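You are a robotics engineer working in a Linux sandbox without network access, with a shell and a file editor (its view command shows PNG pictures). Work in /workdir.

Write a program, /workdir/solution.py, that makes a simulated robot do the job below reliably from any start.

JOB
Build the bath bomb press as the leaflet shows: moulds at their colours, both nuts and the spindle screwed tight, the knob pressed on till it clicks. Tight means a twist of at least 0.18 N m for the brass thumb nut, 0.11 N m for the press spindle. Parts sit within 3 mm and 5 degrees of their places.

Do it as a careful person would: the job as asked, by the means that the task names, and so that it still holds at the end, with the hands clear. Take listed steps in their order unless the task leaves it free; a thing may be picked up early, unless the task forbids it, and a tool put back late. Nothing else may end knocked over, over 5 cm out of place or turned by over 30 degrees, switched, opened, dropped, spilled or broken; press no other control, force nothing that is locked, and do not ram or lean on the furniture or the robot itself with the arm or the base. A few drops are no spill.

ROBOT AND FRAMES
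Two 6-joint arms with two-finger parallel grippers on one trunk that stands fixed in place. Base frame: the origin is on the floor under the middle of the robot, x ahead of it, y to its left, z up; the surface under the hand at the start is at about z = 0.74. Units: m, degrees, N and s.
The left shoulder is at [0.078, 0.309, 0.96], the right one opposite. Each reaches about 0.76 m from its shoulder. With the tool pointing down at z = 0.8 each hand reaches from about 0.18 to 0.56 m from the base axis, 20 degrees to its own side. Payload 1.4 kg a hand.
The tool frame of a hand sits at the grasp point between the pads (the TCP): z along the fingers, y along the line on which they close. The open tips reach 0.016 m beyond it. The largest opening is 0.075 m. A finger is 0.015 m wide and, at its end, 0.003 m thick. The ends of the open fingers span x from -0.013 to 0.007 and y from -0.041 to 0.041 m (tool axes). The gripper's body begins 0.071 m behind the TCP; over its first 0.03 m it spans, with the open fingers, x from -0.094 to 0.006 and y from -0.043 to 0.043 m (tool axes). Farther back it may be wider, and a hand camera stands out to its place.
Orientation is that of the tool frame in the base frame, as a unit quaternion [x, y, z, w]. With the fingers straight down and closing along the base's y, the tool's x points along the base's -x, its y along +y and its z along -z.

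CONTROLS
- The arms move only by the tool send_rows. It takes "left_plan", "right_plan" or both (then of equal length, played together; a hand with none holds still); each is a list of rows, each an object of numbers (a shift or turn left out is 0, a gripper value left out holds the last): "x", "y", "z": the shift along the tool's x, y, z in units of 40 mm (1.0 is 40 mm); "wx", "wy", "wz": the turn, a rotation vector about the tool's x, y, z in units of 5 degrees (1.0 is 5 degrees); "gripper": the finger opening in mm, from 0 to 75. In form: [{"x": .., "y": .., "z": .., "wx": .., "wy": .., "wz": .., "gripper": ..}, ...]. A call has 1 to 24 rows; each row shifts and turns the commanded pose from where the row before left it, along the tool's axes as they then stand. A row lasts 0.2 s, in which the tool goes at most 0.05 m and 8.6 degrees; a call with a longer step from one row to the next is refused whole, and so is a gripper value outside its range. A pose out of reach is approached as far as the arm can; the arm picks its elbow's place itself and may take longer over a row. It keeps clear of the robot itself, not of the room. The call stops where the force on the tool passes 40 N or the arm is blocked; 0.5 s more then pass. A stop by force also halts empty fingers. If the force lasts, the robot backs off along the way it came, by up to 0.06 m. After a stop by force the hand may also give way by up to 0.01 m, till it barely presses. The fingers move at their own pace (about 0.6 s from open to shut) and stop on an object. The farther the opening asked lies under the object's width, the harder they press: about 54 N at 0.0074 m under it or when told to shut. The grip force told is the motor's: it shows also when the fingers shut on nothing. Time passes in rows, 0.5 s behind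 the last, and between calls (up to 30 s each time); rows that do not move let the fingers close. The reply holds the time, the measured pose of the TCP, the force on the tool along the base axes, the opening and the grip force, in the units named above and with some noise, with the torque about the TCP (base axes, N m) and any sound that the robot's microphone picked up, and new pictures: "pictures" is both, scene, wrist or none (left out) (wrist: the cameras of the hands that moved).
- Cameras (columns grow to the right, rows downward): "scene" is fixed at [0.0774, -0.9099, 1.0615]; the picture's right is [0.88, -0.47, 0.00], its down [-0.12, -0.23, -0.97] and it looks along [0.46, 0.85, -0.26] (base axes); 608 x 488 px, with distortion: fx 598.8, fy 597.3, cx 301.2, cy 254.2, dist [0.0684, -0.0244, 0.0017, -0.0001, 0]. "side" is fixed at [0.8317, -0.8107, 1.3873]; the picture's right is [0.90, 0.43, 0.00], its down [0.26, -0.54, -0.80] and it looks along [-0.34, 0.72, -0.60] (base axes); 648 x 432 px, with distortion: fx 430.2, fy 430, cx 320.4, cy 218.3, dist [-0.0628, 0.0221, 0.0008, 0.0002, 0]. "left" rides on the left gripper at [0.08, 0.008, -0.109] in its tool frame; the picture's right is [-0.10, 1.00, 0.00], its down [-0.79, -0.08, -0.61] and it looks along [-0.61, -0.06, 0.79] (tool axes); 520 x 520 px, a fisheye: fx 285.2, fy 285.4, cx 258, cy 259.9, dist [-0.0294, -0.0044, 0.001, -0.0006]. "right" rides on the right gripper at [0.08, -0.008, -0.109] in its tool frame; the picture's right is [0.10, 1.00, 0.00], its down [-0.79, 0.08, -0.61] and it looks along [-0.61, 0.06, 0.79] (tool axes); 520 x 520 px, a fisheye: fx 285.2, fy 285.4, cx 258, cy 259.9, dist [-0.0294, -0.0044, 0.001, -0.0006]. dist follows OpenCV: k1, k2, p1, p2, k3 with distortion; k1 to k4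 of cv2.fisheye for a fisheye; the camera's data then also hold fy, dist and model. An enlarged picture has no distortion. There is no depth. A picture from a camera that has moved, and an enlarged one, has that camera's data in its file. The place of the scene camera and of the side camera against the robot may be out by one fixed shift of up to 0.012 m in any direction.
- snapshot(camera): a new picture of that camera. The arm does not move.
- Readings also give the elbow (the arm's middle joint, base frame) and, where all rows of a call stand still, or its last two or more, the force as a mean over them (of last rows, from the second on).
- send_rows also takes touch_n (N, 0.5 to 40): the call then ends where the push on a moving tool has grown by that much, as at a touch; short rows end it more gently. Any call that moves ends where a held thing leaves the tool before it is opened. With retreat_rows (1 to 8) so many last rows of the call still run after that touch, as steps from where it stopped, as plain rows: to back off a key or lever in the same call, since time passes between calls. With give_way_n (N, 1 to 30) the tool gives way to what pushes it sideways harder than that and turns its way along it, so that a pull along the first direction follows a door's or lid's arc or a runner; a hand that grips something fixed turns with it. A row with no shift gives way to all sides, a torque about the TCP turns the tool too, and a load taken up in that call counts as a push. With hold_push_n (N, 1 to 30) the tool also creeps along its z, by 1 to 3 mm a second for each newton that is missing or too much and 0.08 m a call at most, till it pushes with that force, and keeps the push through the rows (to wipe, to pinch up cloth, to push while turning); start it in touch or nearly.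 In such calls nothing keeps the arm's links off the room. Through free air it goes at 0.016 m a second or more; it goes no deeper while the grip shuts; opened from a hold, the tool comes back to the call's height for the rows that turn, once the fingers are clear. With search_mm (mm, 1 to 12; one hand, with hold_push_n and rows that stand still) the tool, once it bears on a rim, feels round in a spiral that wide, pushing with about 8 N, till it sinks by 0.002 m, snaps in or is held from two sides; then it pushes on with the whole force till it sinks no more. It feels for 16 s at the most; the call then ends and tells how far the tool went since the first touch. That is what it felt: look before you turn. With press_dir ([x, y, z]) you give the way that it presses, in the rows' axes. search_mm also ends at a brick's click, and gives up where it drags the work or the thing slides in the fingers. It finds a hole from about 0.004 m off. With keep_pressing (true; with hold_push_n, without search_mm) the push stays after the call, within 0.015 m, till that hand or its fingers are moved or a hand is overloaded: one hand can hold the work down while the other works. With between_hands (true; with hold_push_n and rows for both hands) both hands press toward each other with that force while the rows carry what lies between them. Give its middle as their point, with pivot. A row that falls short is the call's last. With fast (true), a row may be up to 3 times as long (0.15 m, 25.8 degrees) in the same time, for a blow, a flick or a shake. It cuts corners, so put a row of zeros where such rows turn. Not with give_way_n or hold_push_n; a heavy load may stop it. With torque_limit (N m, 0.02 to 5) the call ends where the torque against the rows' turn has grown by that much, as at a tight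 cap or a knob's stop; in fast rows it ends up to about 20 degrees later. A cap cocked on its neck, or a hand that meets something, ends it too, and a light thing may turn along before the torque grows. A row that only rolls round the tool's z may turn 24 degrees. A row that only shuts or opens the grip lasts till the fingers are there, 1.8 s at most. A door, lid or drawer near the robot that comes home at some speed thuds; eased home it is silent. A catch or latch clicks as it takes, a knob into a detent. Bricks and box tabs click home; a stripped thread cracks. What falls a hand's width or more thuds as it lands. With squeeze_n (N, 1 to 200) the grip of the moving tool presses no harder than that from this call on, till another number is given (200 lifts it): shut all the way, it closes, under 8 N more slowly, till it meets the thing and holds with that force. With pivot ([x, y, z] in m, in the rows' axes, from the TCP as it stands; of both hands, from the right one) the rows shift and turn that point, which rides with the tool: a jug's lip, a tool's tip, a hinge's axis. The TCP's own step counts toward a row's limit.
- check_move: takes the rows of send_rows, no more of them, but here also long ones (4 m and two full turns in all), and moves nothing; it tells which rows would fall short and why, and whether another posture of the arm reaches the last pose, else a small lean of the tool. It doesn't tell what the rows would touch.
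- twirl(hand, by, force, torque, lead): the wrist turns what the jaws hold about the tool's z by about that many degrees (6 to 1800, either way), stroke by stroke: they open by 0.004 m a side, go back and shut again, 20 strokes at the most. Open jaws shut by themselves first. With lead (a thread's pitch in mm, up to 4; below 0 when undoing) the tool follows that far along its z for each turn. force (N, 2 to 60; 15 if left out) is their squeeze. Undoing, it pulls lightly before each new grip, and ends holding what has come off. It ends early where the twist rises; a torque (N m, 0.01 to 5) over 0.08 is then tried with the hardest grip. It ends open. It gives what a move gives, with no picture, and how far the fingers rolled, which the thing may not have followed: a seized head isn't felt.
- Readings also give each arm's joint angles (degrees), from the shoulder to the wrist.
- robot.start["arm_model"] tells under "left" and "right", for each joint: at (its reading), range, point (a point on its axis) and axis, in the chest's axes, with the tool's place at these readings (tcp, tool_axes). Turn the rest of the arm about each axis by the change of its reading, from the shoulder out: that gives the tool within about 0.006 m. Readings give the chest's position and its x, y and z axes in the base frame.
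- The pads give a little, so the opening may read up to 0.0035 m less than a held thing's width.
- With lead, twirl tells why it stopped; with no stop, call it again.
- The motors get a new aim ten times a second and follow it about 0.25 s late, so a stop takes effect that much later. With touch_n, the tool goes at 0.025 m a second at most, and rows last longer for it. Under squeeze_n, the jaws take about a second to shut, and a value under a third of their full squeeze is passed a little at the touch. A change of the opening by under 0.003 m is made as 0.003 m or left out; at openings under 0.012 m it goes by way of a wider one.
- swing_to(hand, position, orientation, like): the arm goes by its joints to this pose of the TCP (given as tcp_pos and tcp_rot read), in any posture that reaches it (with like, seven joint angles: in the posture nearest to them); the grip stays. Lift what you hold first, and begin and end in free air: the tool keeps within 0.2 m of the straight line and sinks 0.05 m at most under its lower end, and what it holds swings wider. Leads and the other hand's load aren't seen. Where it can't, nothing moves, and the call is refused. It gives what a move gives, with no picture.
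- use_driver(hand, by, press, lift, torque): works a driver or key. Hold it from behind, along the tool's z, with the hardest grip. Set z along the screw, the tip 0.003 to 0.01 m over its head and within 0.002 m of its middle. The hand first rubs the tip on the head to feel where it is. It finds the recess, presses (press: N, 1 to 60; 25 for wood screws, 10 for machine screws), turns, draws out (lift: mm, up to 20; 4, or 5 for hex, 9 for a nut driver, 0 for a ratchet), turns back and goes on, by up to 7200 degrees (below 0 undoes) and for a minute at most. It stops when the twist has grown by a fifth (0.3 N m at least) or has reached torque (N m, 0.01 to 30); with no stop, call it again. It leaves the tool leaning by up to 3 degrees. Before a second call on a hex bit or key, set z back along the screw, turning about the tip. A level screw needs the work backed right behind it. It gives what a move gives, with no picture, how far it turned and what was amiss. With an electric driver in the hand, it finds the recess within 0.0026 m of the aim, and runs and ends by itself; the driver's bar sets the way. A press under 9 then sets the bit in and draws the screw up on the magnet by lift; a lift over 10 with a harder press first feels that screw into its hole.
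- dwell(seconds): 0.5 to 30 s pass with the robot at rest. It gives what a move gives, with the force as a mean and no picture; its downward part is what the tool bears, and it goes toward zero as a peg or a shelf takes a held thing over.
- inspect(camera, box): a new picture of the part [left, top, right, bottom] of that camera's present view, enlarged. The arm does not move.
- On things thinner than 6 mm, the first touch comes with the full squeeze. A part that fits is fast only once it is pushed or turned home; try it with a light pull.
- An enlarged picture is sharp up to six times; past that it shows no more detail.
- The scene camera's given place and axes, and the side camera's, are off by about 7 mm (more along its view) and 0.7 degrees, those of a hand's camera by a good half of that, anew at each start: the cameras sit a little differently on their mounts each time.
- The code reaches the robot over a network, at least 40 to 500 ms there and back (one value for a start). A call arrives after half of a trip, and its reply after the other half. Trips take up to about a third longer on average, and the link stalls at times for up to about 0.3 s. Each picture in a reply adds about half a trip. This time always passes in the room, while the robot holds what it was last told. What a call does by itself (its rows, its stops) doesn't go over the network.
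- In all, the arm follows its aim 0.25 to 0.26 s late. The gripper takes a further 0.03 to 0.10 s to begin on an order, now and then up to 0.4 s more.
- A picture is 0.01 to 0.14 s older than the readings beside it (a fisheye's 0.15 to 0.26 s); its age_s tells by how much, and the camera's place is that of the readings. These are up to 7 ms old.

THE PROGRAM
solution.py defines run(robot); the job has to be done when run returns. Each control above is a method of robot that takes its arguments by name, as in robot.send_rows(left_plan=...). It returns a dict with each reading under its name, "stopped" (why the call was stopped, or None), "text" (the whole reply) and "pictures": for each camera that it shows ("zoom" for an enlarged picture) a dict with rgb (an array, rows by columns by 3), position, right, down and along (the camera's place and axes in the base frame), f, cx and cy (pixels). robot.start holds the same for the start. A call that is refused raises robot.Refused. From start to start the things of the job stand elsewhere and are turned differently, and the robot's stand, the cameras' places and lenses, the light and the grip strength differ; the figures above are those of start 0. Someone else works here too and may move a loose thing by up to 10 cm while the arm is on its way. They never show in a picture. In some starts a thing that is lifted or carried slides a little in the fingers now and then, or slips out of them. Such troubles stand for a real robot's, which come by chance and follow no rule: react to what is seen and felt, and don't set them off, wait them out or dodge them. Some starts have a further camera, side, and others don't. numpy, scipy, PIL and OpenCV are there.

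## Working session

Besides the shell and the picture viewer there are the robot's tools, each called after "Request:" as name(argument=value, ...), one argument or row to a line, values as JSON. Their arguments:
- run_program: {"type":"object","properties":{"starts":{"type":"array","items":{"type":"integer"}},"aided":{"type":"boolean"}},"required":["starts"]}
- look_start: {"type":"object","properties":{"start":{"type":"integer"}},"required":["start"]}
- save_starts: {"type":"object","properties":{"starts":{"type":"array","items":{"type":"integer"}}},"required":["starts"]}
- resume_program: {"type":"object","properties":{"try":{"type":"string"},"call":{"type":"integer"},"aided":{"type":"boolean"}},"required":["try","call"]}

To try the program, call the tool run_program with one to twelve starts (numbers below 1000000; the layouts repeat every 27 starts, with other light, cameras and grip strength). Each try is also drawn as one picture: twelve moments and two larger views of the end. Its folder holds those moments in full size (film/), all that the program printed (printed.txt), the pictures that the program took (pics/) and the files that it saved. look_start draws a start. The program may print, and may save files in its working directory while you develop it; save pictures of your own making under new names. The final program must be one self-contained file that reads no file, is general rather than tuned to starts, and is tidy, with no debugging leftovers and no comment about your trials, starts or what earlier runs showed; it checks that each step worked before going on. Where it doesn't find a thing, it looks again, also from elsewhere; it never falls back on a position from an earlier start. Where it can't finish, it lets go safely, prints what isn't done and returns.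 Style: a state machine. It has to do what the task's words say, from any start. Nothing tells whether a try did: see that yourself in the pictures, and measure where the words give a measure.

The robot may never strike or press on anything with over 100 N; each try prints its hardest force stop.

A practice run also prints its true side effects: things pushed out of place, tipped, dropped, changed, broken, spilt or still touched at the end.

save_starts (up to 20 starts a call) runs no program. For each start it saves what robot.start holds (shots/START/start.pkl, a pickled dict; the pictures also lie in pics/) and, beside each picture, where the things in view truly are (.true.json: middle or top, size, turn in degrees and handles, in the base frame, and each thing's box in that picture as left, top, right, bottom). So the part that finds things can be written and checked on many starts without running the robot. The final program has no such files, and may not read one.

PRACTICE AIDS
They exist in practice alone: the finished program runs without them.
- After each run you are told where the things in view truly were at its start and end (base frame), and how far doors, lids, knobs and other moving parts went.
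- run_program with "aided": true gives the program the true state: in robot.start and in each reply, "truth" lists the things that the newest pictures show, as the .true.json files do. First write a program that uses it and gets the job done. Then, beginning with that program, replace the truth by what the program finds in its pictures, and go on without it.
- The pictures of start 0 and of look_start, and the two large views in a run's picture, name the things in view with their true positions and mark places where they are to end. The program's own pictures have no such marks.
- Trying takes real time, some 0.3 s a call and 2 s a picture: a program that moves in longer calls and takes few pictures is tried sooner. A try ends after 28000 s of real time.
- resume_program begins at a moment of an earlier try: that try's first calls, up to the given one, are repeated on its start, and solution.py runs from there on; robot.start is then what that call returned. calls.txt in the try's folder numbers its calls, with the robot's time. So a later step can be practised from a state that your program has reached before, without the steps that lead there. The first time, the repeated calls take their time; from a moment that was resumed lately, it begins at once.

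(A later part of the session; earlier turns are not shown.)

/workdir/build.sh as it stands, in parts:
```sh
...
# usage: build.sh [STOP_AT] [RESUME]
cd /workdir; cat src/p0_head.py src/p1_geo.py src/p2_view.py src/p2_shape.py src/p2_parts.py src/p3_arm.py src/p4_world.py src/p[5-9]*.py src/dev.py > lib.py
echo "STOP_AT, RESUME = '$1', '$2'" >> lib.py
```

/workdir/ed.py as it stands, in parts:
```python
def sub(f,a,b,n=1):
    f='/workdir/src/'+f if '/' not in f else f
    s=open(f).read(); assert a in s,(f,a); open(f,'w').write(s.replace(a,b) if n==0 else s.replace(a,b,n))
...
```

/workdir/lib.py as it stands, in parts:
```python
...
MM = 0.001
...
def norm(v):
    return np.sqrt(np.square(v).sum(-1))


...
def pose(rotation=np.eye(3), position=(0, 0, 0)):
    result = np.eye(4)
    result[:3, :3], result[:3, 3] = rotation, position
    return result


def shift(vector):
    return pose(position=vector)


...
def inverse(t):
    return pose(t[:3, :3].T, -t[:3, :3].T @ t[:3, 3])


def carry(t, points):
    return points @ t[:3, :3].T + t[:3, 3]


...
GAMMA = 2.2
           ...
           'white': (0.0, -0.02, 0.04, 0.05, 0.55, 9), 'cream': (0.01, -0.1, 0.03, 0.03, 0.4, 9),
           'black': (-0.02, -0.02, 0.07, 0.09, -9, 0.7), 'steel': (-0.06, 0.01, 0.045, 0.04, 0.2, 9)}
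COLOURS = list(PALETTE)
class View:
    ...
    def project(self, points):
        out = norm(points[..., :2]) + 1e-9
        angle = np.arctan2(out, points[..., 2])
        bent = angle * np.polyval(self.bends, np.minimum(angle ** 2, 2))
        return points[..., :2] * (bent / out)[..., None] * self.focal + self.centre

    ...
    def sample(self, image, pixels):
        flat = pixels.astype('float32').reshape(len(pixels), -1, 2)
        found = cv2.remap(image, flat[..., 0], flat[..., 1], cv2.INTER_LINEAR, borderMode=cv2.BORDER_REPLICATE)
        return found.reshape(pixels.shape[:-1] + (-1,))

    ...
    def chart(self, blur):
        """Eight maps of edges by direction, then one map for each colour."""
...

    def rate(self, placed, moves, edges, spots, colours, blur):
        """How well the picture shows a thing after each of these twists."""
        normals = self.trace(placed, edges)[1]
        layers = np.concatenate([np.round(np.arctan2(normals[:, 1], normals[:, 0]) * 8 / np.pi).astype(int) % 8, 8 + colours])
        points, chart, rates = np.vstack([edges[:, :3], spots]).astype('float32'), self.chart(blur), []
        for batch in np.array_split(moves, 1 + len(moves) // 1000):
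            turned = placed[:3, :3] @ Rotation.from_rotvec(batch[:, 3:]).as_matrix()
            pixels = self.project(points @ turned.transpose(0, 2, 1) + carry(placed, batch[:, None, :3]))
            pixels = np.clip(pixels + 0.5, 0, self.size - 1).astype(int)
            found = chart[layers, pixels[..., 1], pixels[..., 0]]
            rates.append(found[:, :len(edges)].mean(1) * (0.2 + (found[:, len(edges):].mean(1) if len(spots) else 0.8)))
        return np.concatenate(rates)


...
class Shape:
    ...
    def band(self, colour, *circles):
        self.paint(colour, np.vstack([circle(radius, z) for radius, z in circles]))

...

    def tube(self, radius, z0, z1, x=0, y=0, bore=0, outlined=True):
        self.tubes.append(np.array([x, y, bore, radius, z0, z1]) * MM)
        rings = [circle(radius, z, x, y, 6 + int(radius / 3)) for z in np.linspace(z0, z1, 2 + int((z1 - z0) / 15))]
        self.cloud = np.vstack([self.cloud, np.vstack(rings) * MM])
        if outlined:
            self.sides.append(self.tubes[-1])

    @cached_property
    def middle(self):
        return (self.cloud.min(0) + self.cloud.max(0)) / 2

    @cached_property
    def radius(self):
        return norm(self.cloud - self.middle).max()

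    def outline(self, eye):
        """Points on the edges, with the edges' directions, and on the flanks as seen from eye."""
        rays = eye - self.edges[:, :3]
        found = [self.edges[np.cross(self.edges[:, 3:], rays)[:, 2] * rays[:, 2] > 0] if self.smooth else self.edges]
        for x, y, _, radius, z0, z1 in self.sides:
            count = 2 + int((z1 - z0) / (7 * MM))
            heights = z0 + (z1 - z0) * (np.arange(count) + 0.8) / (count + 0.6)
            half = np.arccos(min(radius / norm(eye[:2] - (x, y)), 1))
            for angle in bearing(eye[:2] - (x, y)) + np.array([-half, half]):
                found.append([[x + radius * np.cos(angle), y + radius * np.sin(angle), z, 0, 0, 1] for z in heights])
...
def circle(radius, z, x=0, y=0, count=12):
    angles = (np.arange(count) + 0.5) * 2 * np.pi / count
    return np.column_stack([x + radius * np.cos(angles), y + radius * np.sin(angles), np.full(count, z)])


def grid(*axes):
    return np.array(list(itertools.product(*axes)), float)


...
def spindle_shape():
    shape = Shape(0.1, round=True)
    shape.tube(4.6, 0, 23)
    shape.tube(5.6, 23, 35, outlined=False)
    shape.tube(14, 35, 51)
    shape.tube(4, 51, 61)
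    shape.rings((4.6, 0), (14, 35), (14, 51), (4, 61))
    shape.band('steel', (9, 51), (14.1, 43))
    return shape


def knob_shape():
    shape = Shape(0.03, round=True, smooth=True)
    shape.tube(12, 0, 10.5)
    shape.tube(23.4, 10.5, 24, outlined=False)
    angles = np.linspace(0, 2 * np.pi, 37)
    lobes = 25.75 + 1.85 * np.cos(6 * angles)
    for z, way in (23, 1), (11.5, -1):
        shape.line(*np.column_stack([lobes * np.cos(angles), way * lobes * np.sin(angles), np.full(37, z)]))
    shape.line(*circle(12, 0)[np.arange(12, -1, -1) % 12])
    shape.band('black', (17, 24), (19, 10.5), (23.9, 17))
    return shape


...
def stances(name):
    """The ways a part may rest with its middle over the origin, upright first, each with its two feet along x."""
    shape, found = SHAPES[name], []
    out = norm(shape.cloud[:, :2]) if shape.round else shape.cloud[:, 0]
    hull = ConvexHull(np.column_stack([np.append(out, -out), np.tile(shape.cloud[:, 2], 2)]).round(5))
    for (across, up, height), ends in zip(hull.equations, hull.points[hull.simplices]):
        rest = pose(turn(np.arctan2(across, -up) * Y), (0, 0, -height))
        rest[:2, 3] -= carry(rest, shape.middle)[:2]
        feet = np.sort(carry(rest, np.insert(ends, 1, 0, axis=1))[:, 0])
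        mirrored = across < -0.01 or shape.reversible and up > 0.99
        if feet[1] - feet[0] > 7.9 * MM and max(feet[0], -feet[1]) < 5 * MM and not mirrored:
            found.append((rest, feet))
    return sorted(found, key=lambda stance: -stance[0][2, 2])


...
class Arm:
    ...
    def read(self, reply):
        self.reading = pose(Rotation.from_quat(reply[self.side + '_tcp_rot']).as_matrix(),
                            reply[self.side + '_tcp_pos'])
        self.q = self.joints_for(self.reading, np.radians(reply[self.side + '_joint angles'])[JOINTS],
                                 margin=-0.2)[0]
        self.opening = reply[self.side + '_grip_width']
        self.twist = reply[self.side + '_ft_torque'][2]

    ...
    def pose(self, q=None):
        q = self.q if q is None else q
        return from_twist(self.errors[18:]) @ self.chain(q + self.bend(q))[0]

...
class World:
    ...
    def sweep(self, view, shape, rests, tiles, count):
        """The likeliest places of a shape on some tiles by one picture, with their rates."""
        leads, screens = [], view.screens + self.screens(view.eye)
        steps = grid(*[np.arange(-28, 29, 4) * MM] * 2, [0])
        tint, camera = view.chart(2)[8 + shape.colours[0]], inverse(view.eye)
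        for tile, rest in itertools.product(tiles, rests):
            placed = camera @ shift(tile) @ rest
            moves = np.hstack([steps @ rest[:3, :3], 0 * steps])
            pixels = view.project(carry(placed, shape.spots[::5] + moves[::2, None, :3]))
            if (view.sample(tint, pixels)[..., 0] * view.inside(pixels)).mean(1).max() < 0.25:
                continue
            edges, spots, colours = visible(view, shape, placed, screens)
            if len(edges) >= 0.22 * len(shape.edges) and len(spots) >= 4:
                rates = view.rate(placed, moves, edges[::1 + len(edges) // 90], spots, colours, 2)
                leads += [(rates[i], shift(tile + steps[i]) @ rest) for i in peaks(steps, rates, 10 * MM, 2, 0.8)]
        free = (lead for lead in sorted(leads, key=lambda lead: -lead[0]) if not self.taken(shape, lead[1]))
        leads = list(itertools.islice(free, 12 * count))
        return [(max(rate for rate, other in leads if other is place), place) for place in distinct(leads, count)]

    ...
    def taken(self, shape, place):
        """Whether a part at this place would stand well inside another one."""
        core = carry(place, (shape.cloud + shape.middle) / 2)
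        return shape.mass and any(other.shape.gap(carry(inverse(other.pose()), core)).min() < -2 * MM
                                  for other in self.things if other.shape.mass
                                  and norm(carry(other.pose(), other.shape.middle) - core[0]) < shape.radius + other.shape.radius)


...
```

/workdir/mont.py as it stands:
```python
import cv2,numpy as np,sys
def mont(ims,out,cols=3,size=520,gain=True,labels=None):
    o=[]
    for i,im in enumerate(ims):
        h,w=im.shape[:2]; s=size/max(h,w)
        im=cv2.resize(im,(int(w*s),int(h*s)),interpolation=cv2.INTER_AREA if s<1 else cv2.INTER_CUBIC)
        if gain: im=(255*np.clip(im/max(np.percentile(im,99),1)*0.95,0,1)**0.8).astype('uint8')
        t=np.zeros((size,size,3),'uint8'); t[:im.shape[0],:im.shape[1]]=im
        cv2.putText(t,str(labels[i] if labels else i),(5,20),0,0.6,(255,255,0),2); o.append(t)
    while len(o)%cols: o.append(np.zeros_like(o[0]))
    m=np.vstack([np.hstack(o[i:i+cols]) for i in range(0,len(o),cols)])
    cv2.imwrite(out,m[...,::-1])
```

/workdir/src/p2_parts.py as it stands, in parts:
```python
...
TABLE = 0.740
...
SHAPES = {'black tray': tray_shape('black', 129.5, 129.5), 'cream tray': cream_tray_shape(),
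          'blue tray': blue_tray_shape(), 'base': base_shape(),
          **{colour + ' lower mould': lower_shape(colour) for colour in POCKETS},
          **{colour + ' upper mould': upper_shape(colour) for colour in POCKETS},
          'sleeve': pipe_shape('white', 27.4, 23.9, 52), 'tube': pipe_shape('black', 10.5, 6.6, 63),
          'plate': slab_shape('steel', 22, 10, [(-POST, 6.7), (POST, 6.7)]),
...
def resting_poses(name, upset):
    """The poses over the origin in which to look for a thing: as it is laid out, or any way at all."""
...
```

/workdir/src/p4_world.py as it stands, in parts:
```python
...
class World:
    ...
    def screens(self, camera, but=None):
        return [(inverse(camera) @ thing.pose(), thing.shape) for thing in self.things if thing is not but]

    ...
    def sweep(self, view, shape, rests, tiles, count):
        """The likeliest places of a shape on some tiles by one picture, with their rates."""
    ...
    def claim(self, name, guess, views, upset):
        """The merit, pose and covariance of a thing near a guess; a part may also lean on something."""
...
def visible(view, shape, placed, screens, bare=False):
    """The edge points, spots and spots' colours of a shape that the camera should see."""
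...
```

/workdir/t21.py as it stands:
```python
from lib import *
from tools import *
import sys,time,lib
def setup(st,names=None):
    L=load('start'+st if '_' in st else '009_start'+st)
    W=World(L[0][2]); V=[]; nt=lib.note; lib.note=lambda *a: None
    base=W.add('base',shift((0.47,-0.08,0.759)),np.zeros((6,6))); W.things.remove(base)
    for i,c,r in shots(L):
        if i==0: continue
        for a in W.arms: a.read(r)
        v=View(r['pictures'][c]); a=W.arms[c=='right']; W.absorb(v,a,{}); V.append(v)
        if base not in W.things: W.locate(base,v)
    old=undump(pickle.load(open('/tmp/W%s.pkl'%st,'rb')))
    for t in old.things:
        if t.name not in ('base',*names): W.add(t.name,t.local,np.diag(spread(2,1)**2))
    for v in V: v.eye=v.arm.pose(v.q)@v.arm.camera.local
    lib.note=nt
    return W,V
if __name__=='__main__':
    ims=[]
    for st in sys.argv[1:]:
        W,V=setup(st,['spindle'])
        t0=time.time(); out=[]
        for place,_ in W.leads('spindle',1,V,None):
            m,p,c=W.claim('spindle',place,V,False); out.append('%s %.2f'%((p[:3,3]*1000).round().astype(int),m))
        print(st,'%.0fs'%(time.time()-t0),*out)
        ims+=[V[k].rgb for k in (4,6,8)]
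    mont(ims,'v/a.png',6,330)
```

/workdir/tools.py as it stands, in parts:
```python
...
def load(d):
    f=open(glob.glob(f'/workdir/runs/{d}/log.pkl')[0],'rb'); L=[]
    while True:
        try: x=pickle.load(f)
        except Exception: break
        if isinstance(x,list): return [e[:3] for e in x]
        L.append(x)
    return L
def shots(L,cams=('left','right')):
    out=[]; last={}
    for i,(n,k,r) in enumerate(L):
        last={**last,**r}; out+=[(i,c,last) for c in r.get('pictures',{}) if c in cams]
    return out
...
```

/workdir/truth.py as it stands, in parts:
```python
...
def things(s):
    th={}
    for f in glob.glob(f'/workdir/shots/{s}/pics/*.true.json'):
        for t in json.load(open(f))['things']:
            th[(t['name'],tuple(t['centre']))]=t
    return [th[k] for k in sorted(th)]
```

View /workdir/v/a.png

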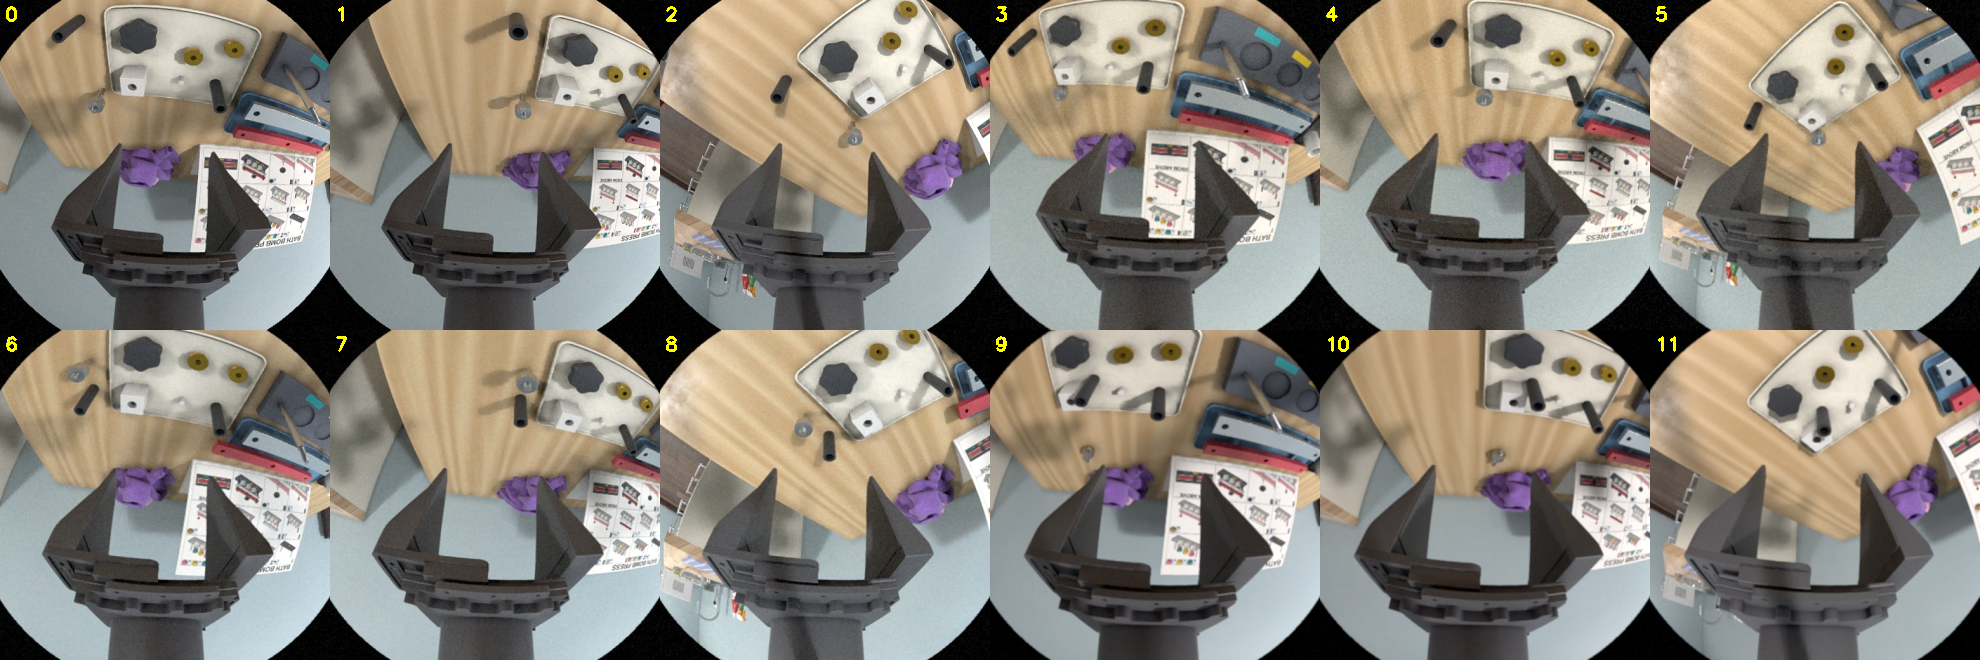

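```bash
cd /workdir; export OMP_NUM_THREADS=1; diff <(sed -n '/def sweep/,/def claim/p' src/p4_world.py) <(sed -n '/def sweep/,/def claim\|def evidence/p' bak/src_v1/p4_world.py); grep -n -A12 "def spindle_shape" bak/src_v1/p2_parts.py; cat > t22.py <<'E'
from t21 import *
def hit(v,uv,z):
    d=(np.array(uv,float)-v.centre)/v.focal; r=norm(d); t=r
    for _ in range(6): t=r/np.polyval(v.bends,t*t)
    d=v.eye[:3,:3]@np.append(d/r*np.sin(t),np.cos(t)); o=v.eye[:3,3]; return o+d*(z-o[2])/d[2]
ims=[]
for st,uv in (('27',(522-330,110)),('32',(1484-1320,98)),('43',(526-330,384-330)),('46',(1497-1320,457-330))):
    W,V=setup(st,['spindle']); v=V[6]; p=hit(v,np.array(uv)*520/330,0.79); S=SHAPES['spindle']
    g=shift((p[0],p[1],0.742)); m,pl,c=W.claim('spindle',g,V,False); print(st,p,m,pl[:3,3]*1000)
    for v in V[::2]:
        T=inverse(v.eye)@pl; e,s,c=visible(v,S,T,v.screens+W.screens(v.eye))
        if len(e)>20 and len(s):
            u=v.project(carry(T,s)); col=v.sample(v.chart(2)[8+S.colours[0]],u)[...,0]
            lg=np.log(v.light)/GAMMA; lg-=np.median(lg[395:500:3,200:330:3],axis=(0,1)); q=np.median(v.sample(lg,u),0)
            print('   ',len(e),len(S.edges),len(s),'rate %.3f col %.2f'%(v.rate(T,np.zeros((1,6)),e,s,c,2)[0],col.mean()),np.array([q[0]-q[1],q[2]-q[1],q.mean()]),[round(r,3) for r,_ in W.sweep(v,S,resting_poses('spindle',False),grid(np.arange(0.22, 0.77, 0.06), np.arange(-0.69, 0.52, 0.06), [TABLE]),3)])
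    v=V[6]; u=v.project(carry(inverse(v.eye)@pl,S.middle)).astype(int); ims.append(cv2.resize(v.rgb[max(u[1]-40,0):u[1]+40,u[0]-40:u[0]+40],(400,400),interpolation=cv2.INTER_CUBIC))
mont(ims,'v/a.png',4,400)
E
python t22.py
```

```text
1,2c1,2
<     def sweep(self, view, shape, rests, tiles, count):
<         """The likeliest places of a shape on some tiles by one picture, with their rates."""
---
>     def sweep(self, view, shape, rests, count):
>         """The likeliest places of a shape on the table by one picture, with their rates."""
5,15c5,16
<         tint, camera = view.chart(2)[8 + shape.colours[0]], inverse(view.eye)
<         for tile, rest in itertools.product(tiles, rests):
<             placed = camera @ shift(tile) @ rest
<             moves = np.hstack([steps @ rest[:3, :3], 0 * steps])
<             pixels = view.project(carry(placed, shape.spots[::5] + moves[::2, None, :3]))
<             if (view.sample(tint, pixels)[..., 0] * view.inside(pixels)).mean(1).max() < 0.25:
<                 continue
<             edges, spots, colours = visible(view, shape, placed, screens)
<             if len(edges) >= 0.22 * len(shape.edges) and len(spots) >= 4:
<                 rates = view.rate(placed, moves, edges[::1 + len(edges) // 90], spots, colours, 2)
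<                 leads += [(rates[i], shift(tile + steps[i]) @ rest) for i in peaks(steps, rates, 10 * MM, 2, 0.8)]
---
>         tint = view.chart(2)[8 + shape.colours[0]]
>         for tile in grid(np.arange(0.24, 0.75, 0.06), np.arange(-0.69, 0.52, 0.06), [0]):
>             for rest in rests if norm(tile + TABLE * Z - view.eye[:3, 3]) < 0.42 else ():
>                 placed = inverse(view.eye) @ shift(tile) @ rest
>                 moves = np.hstack([steps @ rest[:3, :3], 0 * steps])
>                 pixels = view.project(carry(placed, shape.spots[::3] + moves[::2, None, :3]))
>                 if (view.sample(tint, pixels)[..., 0] * view.inside(pixels)).mean(1).max() < 0.25:
>                     continue
>                 edges, spots, colours = visible(view, shape, placed, screens)
>                 if len(edges) >= 0.3 * len(shape.edges) and len(spots) >= 4:
>                     rates = view.rate(placed, moves, edges[::1 + len(edges) // 90], spots, colours, 2)
>                     leads += [(rates[i], shift(tile + steps[i]) @ rest) for i in peaks(steps, rates, 10 * MM, 2, 0.8)]
17c18
<         leads = list(itertools.islice(free, 12 * count))
---
>         leads = list(itertools.islice(free, 5 * count))
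20c21
<     def claim(self, name, guess, views, upset):
---
>     def evidence(self, shape, guess, doubt, views):
79:def spindle_shape(Xr, Xa, Xb, Xc, Xd, XR, Xs, **_):
80-    shape = Shape(0.1, round=True)
81-    shape.tube(Xr, 0, Xa)
82-    shape.tube(Xr + 1, Xa, Xb, outlined=False)
83-    shape.tube(XR, Xb, Xc)
84-    shape.tube(Xs, Xc, Xd)
85-    for radius, z in (Xr, 0), (XR, Xb), (XR, Xc), (Xs, Xd):
86-        shape.ring(radius, z)
87-    shape.paint('steel', circle(9, Xc))
88-    return shape
89-
90-
91-def knob_shape(Kr, Kv, Kz, Kt, Kq, Kb, **_):
27 [ 0.58 -0.51  0.79] 0.7027953351255231 [ 591.56 -508.86  738.11]
    76 84 17 rate 0.227 col 0.49 [-0.05 -0.03  0.66] [np.float32(0.48), np.float32(0.441), np.float32(0.432)]
    87 84 16 rate 0.282 col 0.58 [-0.03 -0.05  0.86] [np.float32(0.44), np.float32(0.422), np.float32(0.417)]
    88 84 17 rate 0.305 col 0.59 [-0.02 -0.02  0.94] [np.float32(0.423), np.float32(0.411), np.float32(0.404)]
    87 84 16 rate 0.285 col 0.55 [-0.01 -0.09  0.55] [np.float32(0.289), np.float32(0.278), np.float32(0.245)]
32 [ 0.58 -0.55  0.79] 0.7447103213345009 [ 580.17 -551.86  742.11]
    64 84 17 rate 0.238 col 0.63 [-0.06 -0.12  0.68] [np.float32(0.479), np.float32(0.387), np.float32(0.375)]
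    70 84 16 rate 0.387 col 0.66 [-0.09 -0.01  0.58] [np.float32(0.398), np.float32(0.359), np.float32(0.329)]
    68 84 18 rate 0.281 col 0.60 [-0.03 -0.06  0.53] [np.float32(0.35), np.float32(0.283), np.float32(0.274)]
43 [ 0.47 -0.53  0.79] 0.6865344736398765 [ 475.17 -528.89  739.19]
    87 84 18 rate 0.309 col 0.61 [-0.09 -0.05  0.62] [np.float32(0.436), np.float32(0.408), np.float32(0.399)]
    83 84 18 rate 0.299 col 0.58 [-0.1  -0.02  0.59] [np.float32(0.428), np.float32(0.425), np.float32(0.425)]
    85 84 16 rate 0.300 col 0.52 [-0.01 -0.07  0.42] [np.float32(0.317), np.float32(0.276), np.float32(0.224)]
46 [ 0.67 -0.54  0.79] 0.13080008167997603 [ 670.42 -535.    742.  ]
    53 84 11 rate 0.029 col 0.01 [ 0.08 -0.26  0.86] [np.float32(0.446), np.float32(0.413), np.float32(0.402)]
    88 84 16 rate 0.021 col 0.05 [ 0.11 -0.26  1.05] [np.float32(0.402), np.float32(0.395), np.float32(0.387)]
    88 84 16 rate 0.146 col 0.42 [-0.01 -0.04  0.72] [np.float32(0.42), np.float32(0.406), np.float32(0.397)]
    80 84 16 rate 0.015 col 0.00 [ 0.21 -0.37  0.68] [np.float32(0.213), np.float32(0.203), np.float32(0.2)]
```

View /workdir/v/a.png

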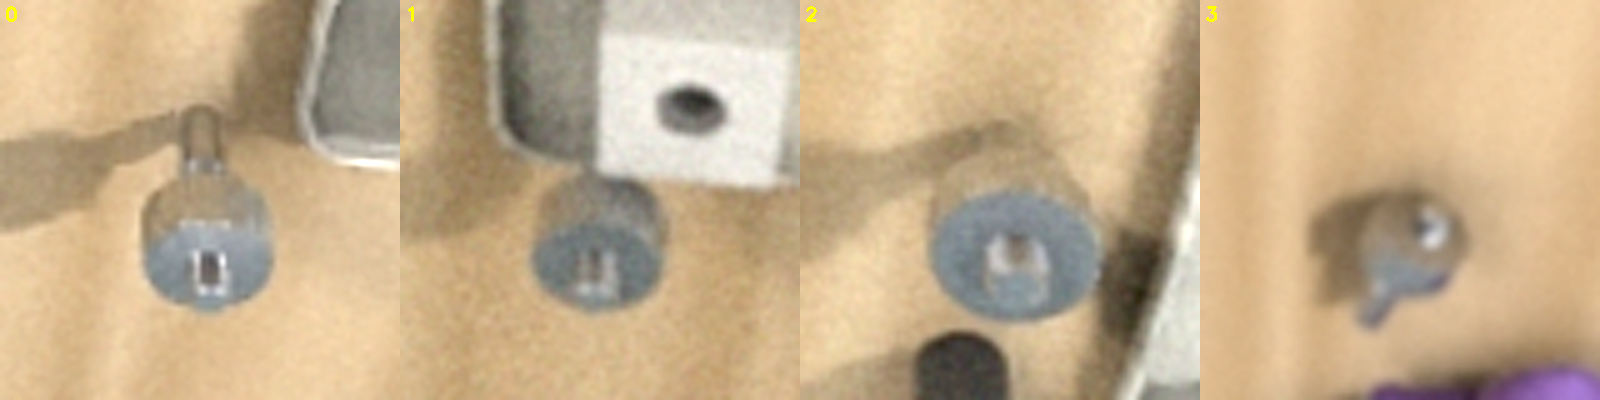

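```bash
cd /workdir; export OMP_NUM_THREADS=1; cat > /tmp/e.py <<'E'
from ed import *
sub('p2_view.py',"""'steel': (-0.06, 0.01, 0.045, 0.04, 0.2, 9)}""","""'steel': (-0.06, 0.01, 0.045, 0.04, 0.2, 9),
           'mirror': (0.0, -0.08, 0.06, 0.1, 0.1, 1.1)}""")
sub('p2_view.py',"""    def rate(self, placed, moves, edges, spots, colours, blur):
        \"\"\"How well the picture shows a thing after each of these twists.\"\"\"""","""    def rate(self, placed, moves, edges, spots, colours, blur, free=None):
        \"\"\"How well the picture shows a thing after each of these twists; only edges where free is set count.\"\"\"""")
sub('p2_view.py',"""            rates.append(found[""","""            if free is not None:
                found[:, :len(edges)] *= free[pixels[..., 1], pixels[..., 0]][:, :len(edges)]
            rates.append(found[""")
sub('p4_world.py',"edges[::1 + len(edges) // 90], spots, colours, 2)","edges[::1 + len(edges) // 90], spots, colours, 2, free)")
sub('p4_world.py',"leads, screens = [], view.screens + self.screens(view.eye)","leads, screens, free = [], view.screens + self.screens(view.eye), self.unexplained(view)")
sub('p4_world.py',"""        free = (lead for lead in sorted(leads, key=lambda lead: -lead[0]) if not self.taken(shape, lead[1]))
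        leads = list(itertools.islice(free, 12 * count))""","""        vacant = (lead for lead in sorted(leads, key=lambda lead: -lead[0]) if not self.taken(shape, lead[1]))
        leads = list(itertools.islice(vacant, 12 * count))""")
sub('p4_world.py',"""    def claim(self""","""    def unexplained(self, view):
        \"\"\"A map of a picture that is blank along the edges of the known things.\"\"\"
        free = np.ones(view.rgb.shape[:2], 'uint8')
        for thing in self.things:
            placed = inverse(view.eye) @ thing.pose()
            edges = visible(view, thing.shape, placed, view.screens + self.screens(view.eye, thing))[0][:, None]
            ends = view.project(carry(placed, edges[..., :3] + edges[..., 3:] * [[-5 * MM], [5 * MM]]))
            cv2.polylines(free, list(ends.round().astype('int32')), False, 0, 4)
        return free

    def claim(self""")
sub('p2_parts.py',"    shape.band('steel', (9, 51), (14.1, 43))","    shape.band('mirror', (14.1, 43))\n    shape.band('steel', (9, 51))")
sub('p2_parts.py',"""    shape.band('black', (17, 24), (19, 10.5), (23.9, 17))""","""    shape.band('black', (17, 24), (19, 10.5), (23.9, 17))
    shape.cloud = np.vstack([shape.cloud, circle(27.2, 10.5, count=18) * MM, circle(27.2, 24, count=18) * MM])""")
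sub('p2_shape.py',"""    @cached_property
    def radius""","""    @cached_property
    def centre(self):
        \"\"\"The centre of mass.\"\"\"
        if not self.round:
            return self.middle
        _, _, bore, radius, z0, z1 = np.transpose(self.tubes)
        return np.average((z0 + z1) / 2, weights=(radius ** 2 - bore ** 2) * (z1 - z0)) * Z

    @cached_property
    def radius""")
sub('p2_parts.py',"with its middle over the origin","with its centre over the origin")
sub('p2_parts.py',"carry(rest, shape.middle)[:2]","carry(rest, shape.centre)[:2]")
sub('p2_parts.py',"max(feet[0], -feet[1]) < 5 * MM","max(feet[0], -feet[1]) < 0.8 * MM")
E
PYTHONPATH=. python /tmp/e.py; ./build.sh; python - <<'E'
from lib import *
for n in ('pink lower mould','pink upper mould','sleeve','tube','nut','spindle','knob','plate','bar'):
    print(n,[(round(np.degrees(np.arccos(r[2,2]))),np.degrees(np.arctan2(f,carry(r,SHAPES[n].centre)[2])).round()) for r,f in stances(n)])
E
cat > t23.py <<'E'
from t21 import *
import lib
name=sys.argv[1]; up=sys.argv[2]=='u'
for st in sys.argv[3:]:
    W,V=setup(st,[name]); t0=time.time(); out=[]
    if up: V=V[2:12:2] if name!='bar' else V[:4]
    for i,(place,_) in enumerate(W.leads(name,1,V,[] if up else None)):
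        m,p,c=W.claim(name,place,V,up); out.append((m,'#%d %s %.0f %.2f'%(i,(p[:3,3]*1000).round().astype(int),np.degrees(np.arccos(p[2,2])),m)))
    print(st,'%.0fs'%(time.time()-t0),*[o for _,o in sorted(out)[::-1][:4]],sep=' | ',flush=True)
E
(python t23.py spindle n 27 28 29 32 33 36 > /tmp/a.txt 2>&1 &  python t23.py spindle n 41 43 46 49 51 52 > /tmp/b.txt 2>&1; wait); cat /tmp/a.txt /tmp/b.txt
```

```text
pink lower mould [(0, array([-63.,  63.])), (102, array([-30.,  25.])), (180, array([-54.,  54.]))]
pink upper mould [(0, array([-49.,  49.])), (79, array([-30.,  25.])), (180, array([-59.,  59.]))]
sleeve [(0, array([-47.,  47.])), (90, array([-43.,  43.]))]
tube [(0, array([-18.,  18.])), (90, array([-72.,  72.]))]
nut [(0, array([-46.,  46.])), (90, array([-14.,  20.])), (180, array([-67.,  67.]))]
spindle [(0, array([-7.,  7.])), (75, array([-68.,   1.])), (90, array([-14.,  42.])), (135, array([-3., 35.])), (180, array([-10.,  10.]))]
knob [(0, array([-38.,  38.])), (90, array([-10.,  18.])), (180, array([-72.,  72.]))]
plate [(0, array([-77.,  77.])), (90, array([-13.,  13.]))]
bar [(0, array([-65.,  65.])), (90, array([-25.,  25.]))]
27 | 9s | #0 [ 591 -509  739] 1 0.79 | #13 [694 109 740] 0 0.38 | #3 [683 119 744] 9 0.38 | #6 [682 110 744] 0 0.38
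28 | 11s | #2 [ 583 -612  740] 0 0.80 | #12 [547 211 755] 2 0.43 | #13 [568 149 743] 0 0.41 | #11 [667  88 747] 0 0.39
29 | 9s | #1 [ 581 -454  743] 0 0.76 | #8 [597 165 737] 0 0.44 | #2 [ 737 -148  743] 0 0.44 | #0 [593 232 740] 0 0.43
32 | 7s | #3 [ 579 -552  742] 0 0.75 | #1 [588 232 739] 0 0.36 | #9 [660   0 746] 0 0.36 | #19 [575  83 751] 0 0.33
33 | 9s | #0 [ 566 -426  743] 0 0.80 | #8 [717 154 740] 11 0.43 | #19 [ 668 -122  750] 0 0.39 | #4 [712 157 741] 0 0.38
36 | 9s | #13 [ 534 -491  739] 1 0.73 | #0 [ 536 -493  739] 0 0.73 | #2 [580 271 740] 0 0.41 | #3 [575 286 745] 0 0.38
41 | 10s | #15 [ 662 -193  750] 7 0.39 | #12 [571 173 742] 0 0.38 | #7 [ 664 -163  743] 0 0.38 | #3 [676 125 746] 0 0.37
43 | 9s | #0 [ 475 -528  740] 0 0.79 | #7 [573 163 747] 0 0.40 | #6 [660 103 742] 0 0.38 | #2 [662 103 742] 0 0.38
46 | 7s | #8 [597 206 742] 0 0.41 | #6 [599 283 739] 0 0.41 | #14 [593 130 744] 0 0.40 | #7 [592 200 746] 0 0.38
49 | 4s | #1 [ 480 -608  739] 0 0.74 | #15 [ 479 -606  741] 0 0.73 | #12 [568 213 741] 0 0.37 | #9 [669  -3 745] 0 0.30
51 | 8s | #15 [ 563 -452  745] 6 0.70 | #0 [ 736 -138  742] 0 0.44 | #2 [704 139 739] 0 0.43 | #17 [600 181 750] 0 0.42
52 | 6s | #0 [ 588 -546  744] 0 0.79 | #13 [ 586 -545  745] 0 0.78 | #17 [ 714 -240  747] 0 0.38 | #6 [588 121 742] 0 0.34
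```

```bash
cd /workdir; export OMP_NUM_THREADS=1; (python t23.py spindle u 41 46 > /tmp/a.txt 2>&1 &  (python t23.py tube u 36; python - <<'E'
from t21 import *
ims=[]
for st in ('41','36','46'):
    L=load('009_start'+st); P=[r['pictures'][c]['rgb'][:330] for i,c,r in shots(L) if i and c=='right']; ims+=[P[2],P[3],P[5]]
mont(ims,'v/a.png',3,640)
E
) > /tmp/b.txt 2>&1; wait); cat /tmp/a.txt /tmp/b.txt
```

```text
41 | 85s | #12 [682 415 743] 80 0.48 | #4 [ 358 -105  811] 135 0.34 | #5 [ 579 -267  760] 75 0.33 | #1 [ 568 -267  762] 75 0.27
46 | 77s | #15 [ 210 -162  750] 84 0.55 | #8 [628 370 754] 90 0.47 | #14 [644 381 755] 90 0.36 | #19 [ 402 -347  746] 75 0.30
36 | 8s | #18 [ 554 -372  753] 78 0.74 | #0 [ 544 -301  743] 0 0.74 | #17 [ 503 -172  765] 87 0.60 | #7 [ 505 -170  768] 90 0.58
```

View /workdir/v/a.png

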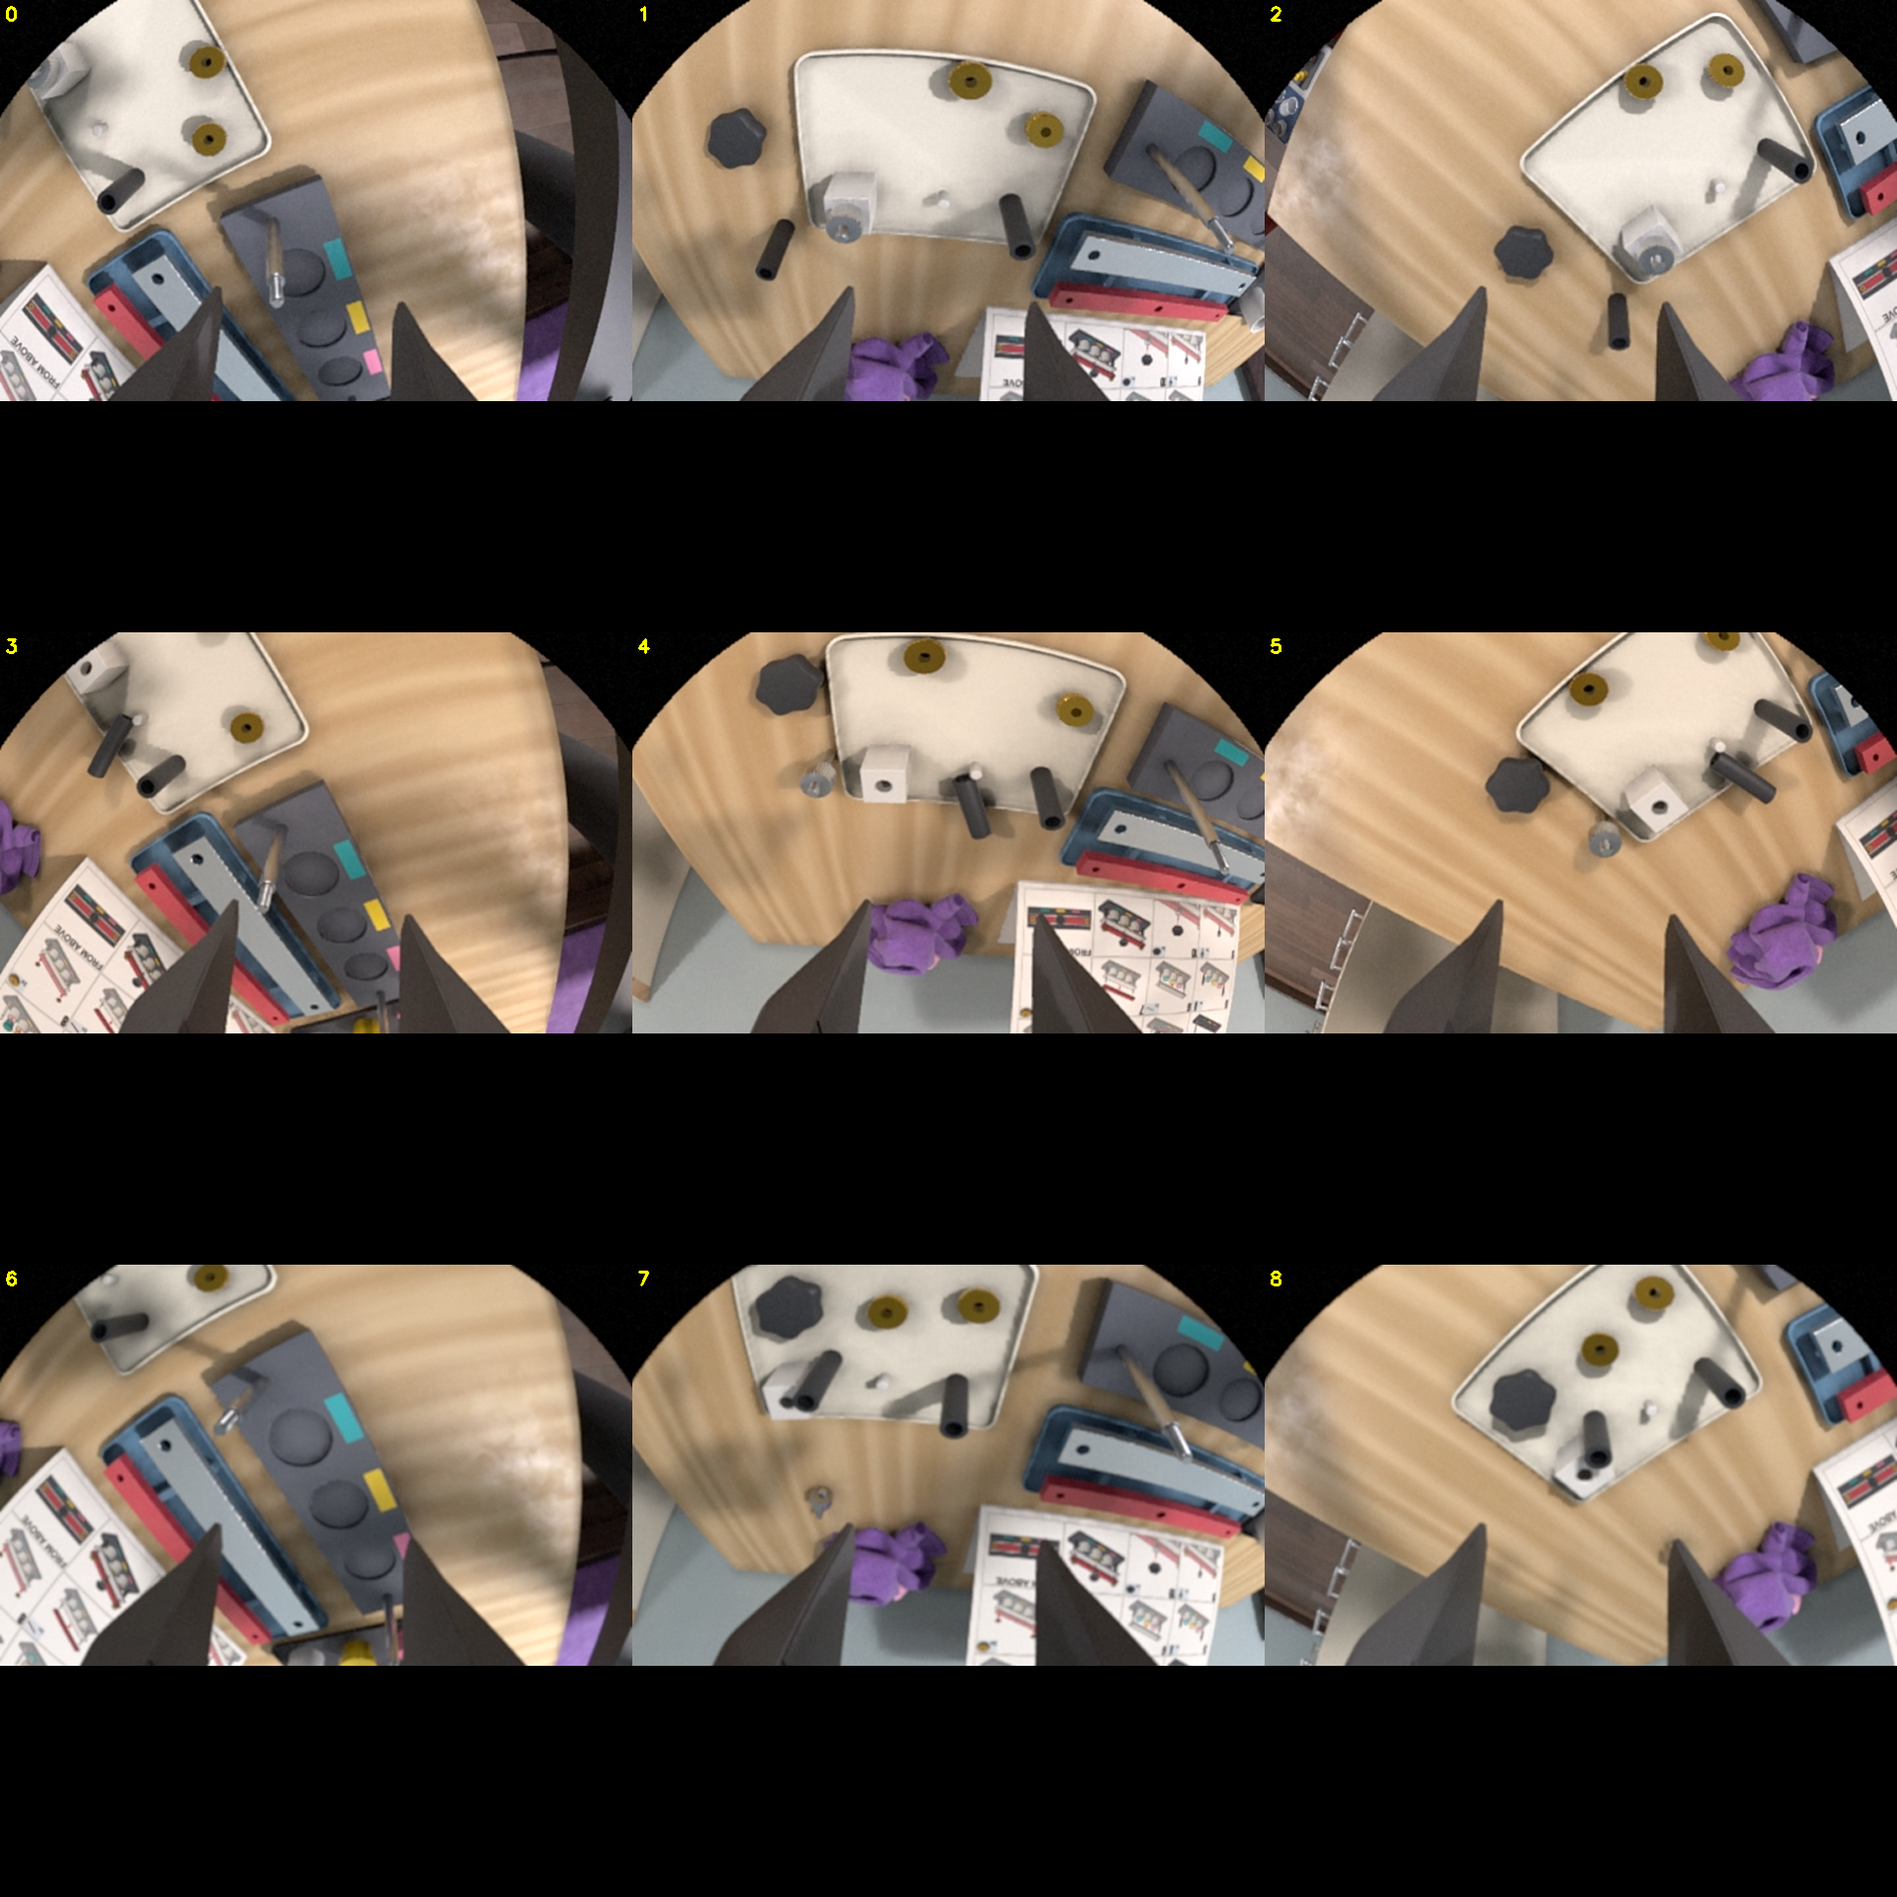

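```bash
cd /workdir; grep -l "left the tool" runs/*/notes.txt; for f in $(grep -l "left the tool" runs/*/notes.txt); do echo $f; grep -B7 -A1 "stopped:.*left the tool" $f | cut -c1-170; done; python - <<'E'
from tools import *
import glob
for f in glob.glob('runs/01[0-2]*/notes.txt'):
    if 'left the tool' in open(f).read():
        L=load(f.split('/')[1])
        for i,(n,k,r) in enumerate(L):
            if r.get('stopped') and 'left the tool' in r['stopped']:
                print(f,i,{a:len(k[a]) for a in k if 'plan' in a},L[i-1][2]['clock'] if 'clock' in L[i-1][2] else '',r['clock'],[(r[s+'_tcp_pos'],r[s+'_grip_width']) for s in('left','right')],r.get('heard'))
print(L[0][2]['arm_model']['left']['range'])
E
```

```text
runs/012_start5/notes.txt
runs/012_start6/notes.txt
runs/012_start5/notes.txt
 160  253     look r bar:0.95
 160  253   at grasp [-0.58 -1.03 -0.08  0.54  0.19  0.09]
 161  255   took bar 32.6
 163  257     look r bar:0.94
 163  257   in hand [ 1.21 -0.13 -0.65 -0.69 -0.55 -0.04]
 163  257 == set_down bar right
 163  257   route right 0.86 -15.7
 164  260   stopped: stopped in row 6 (right hand): the held thing left the tool; the commanded pose is now the measured one
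 164  260 Traceback (most recent call last):
runs/012_start6/notes.txt
  22   63     look r base:0.82
  24   66     look l base:0.79 bar:0.33
  25   66     look r base:0.77
  27   68     look l base:0.81 bar:0.33
  28   68   shifted base [-0.95  1.98  0.06  0.15 -0.09  0.36] 0.59 0.79
  28   68     look r base:0.79
  29   70   posts [0.0117, 0.0115]
  31   76   stopped: stopped in row 13 (right hand): the held thing left the tool; the commanded pose is now the measured one
  31   76 Traceback (most recent call last):
runs/012_start6/notes.txt 31 {'left_plan': 15, 'right_plan': 15} 72.2 76.0 [([0.3074, 0.1109, 0.8588], 0.0117), ([0.319, -0.1639, 0.8895], 0.0)] None
runs/012_start5/notes.txt 164 {'right_plan': 24}  260.1 [([0.2908, 0.4137, 0.974], 0.0396), ([0.6065, -0.1667, 0.8616], 0.0)] None
[[-148.0, 173.0], [-88.0, 118.0], [0.0, 0.0], [2.0, 175.0], [-88.0, 88.0], [2.0, 178.0], [-118.0, 118.0]]
```

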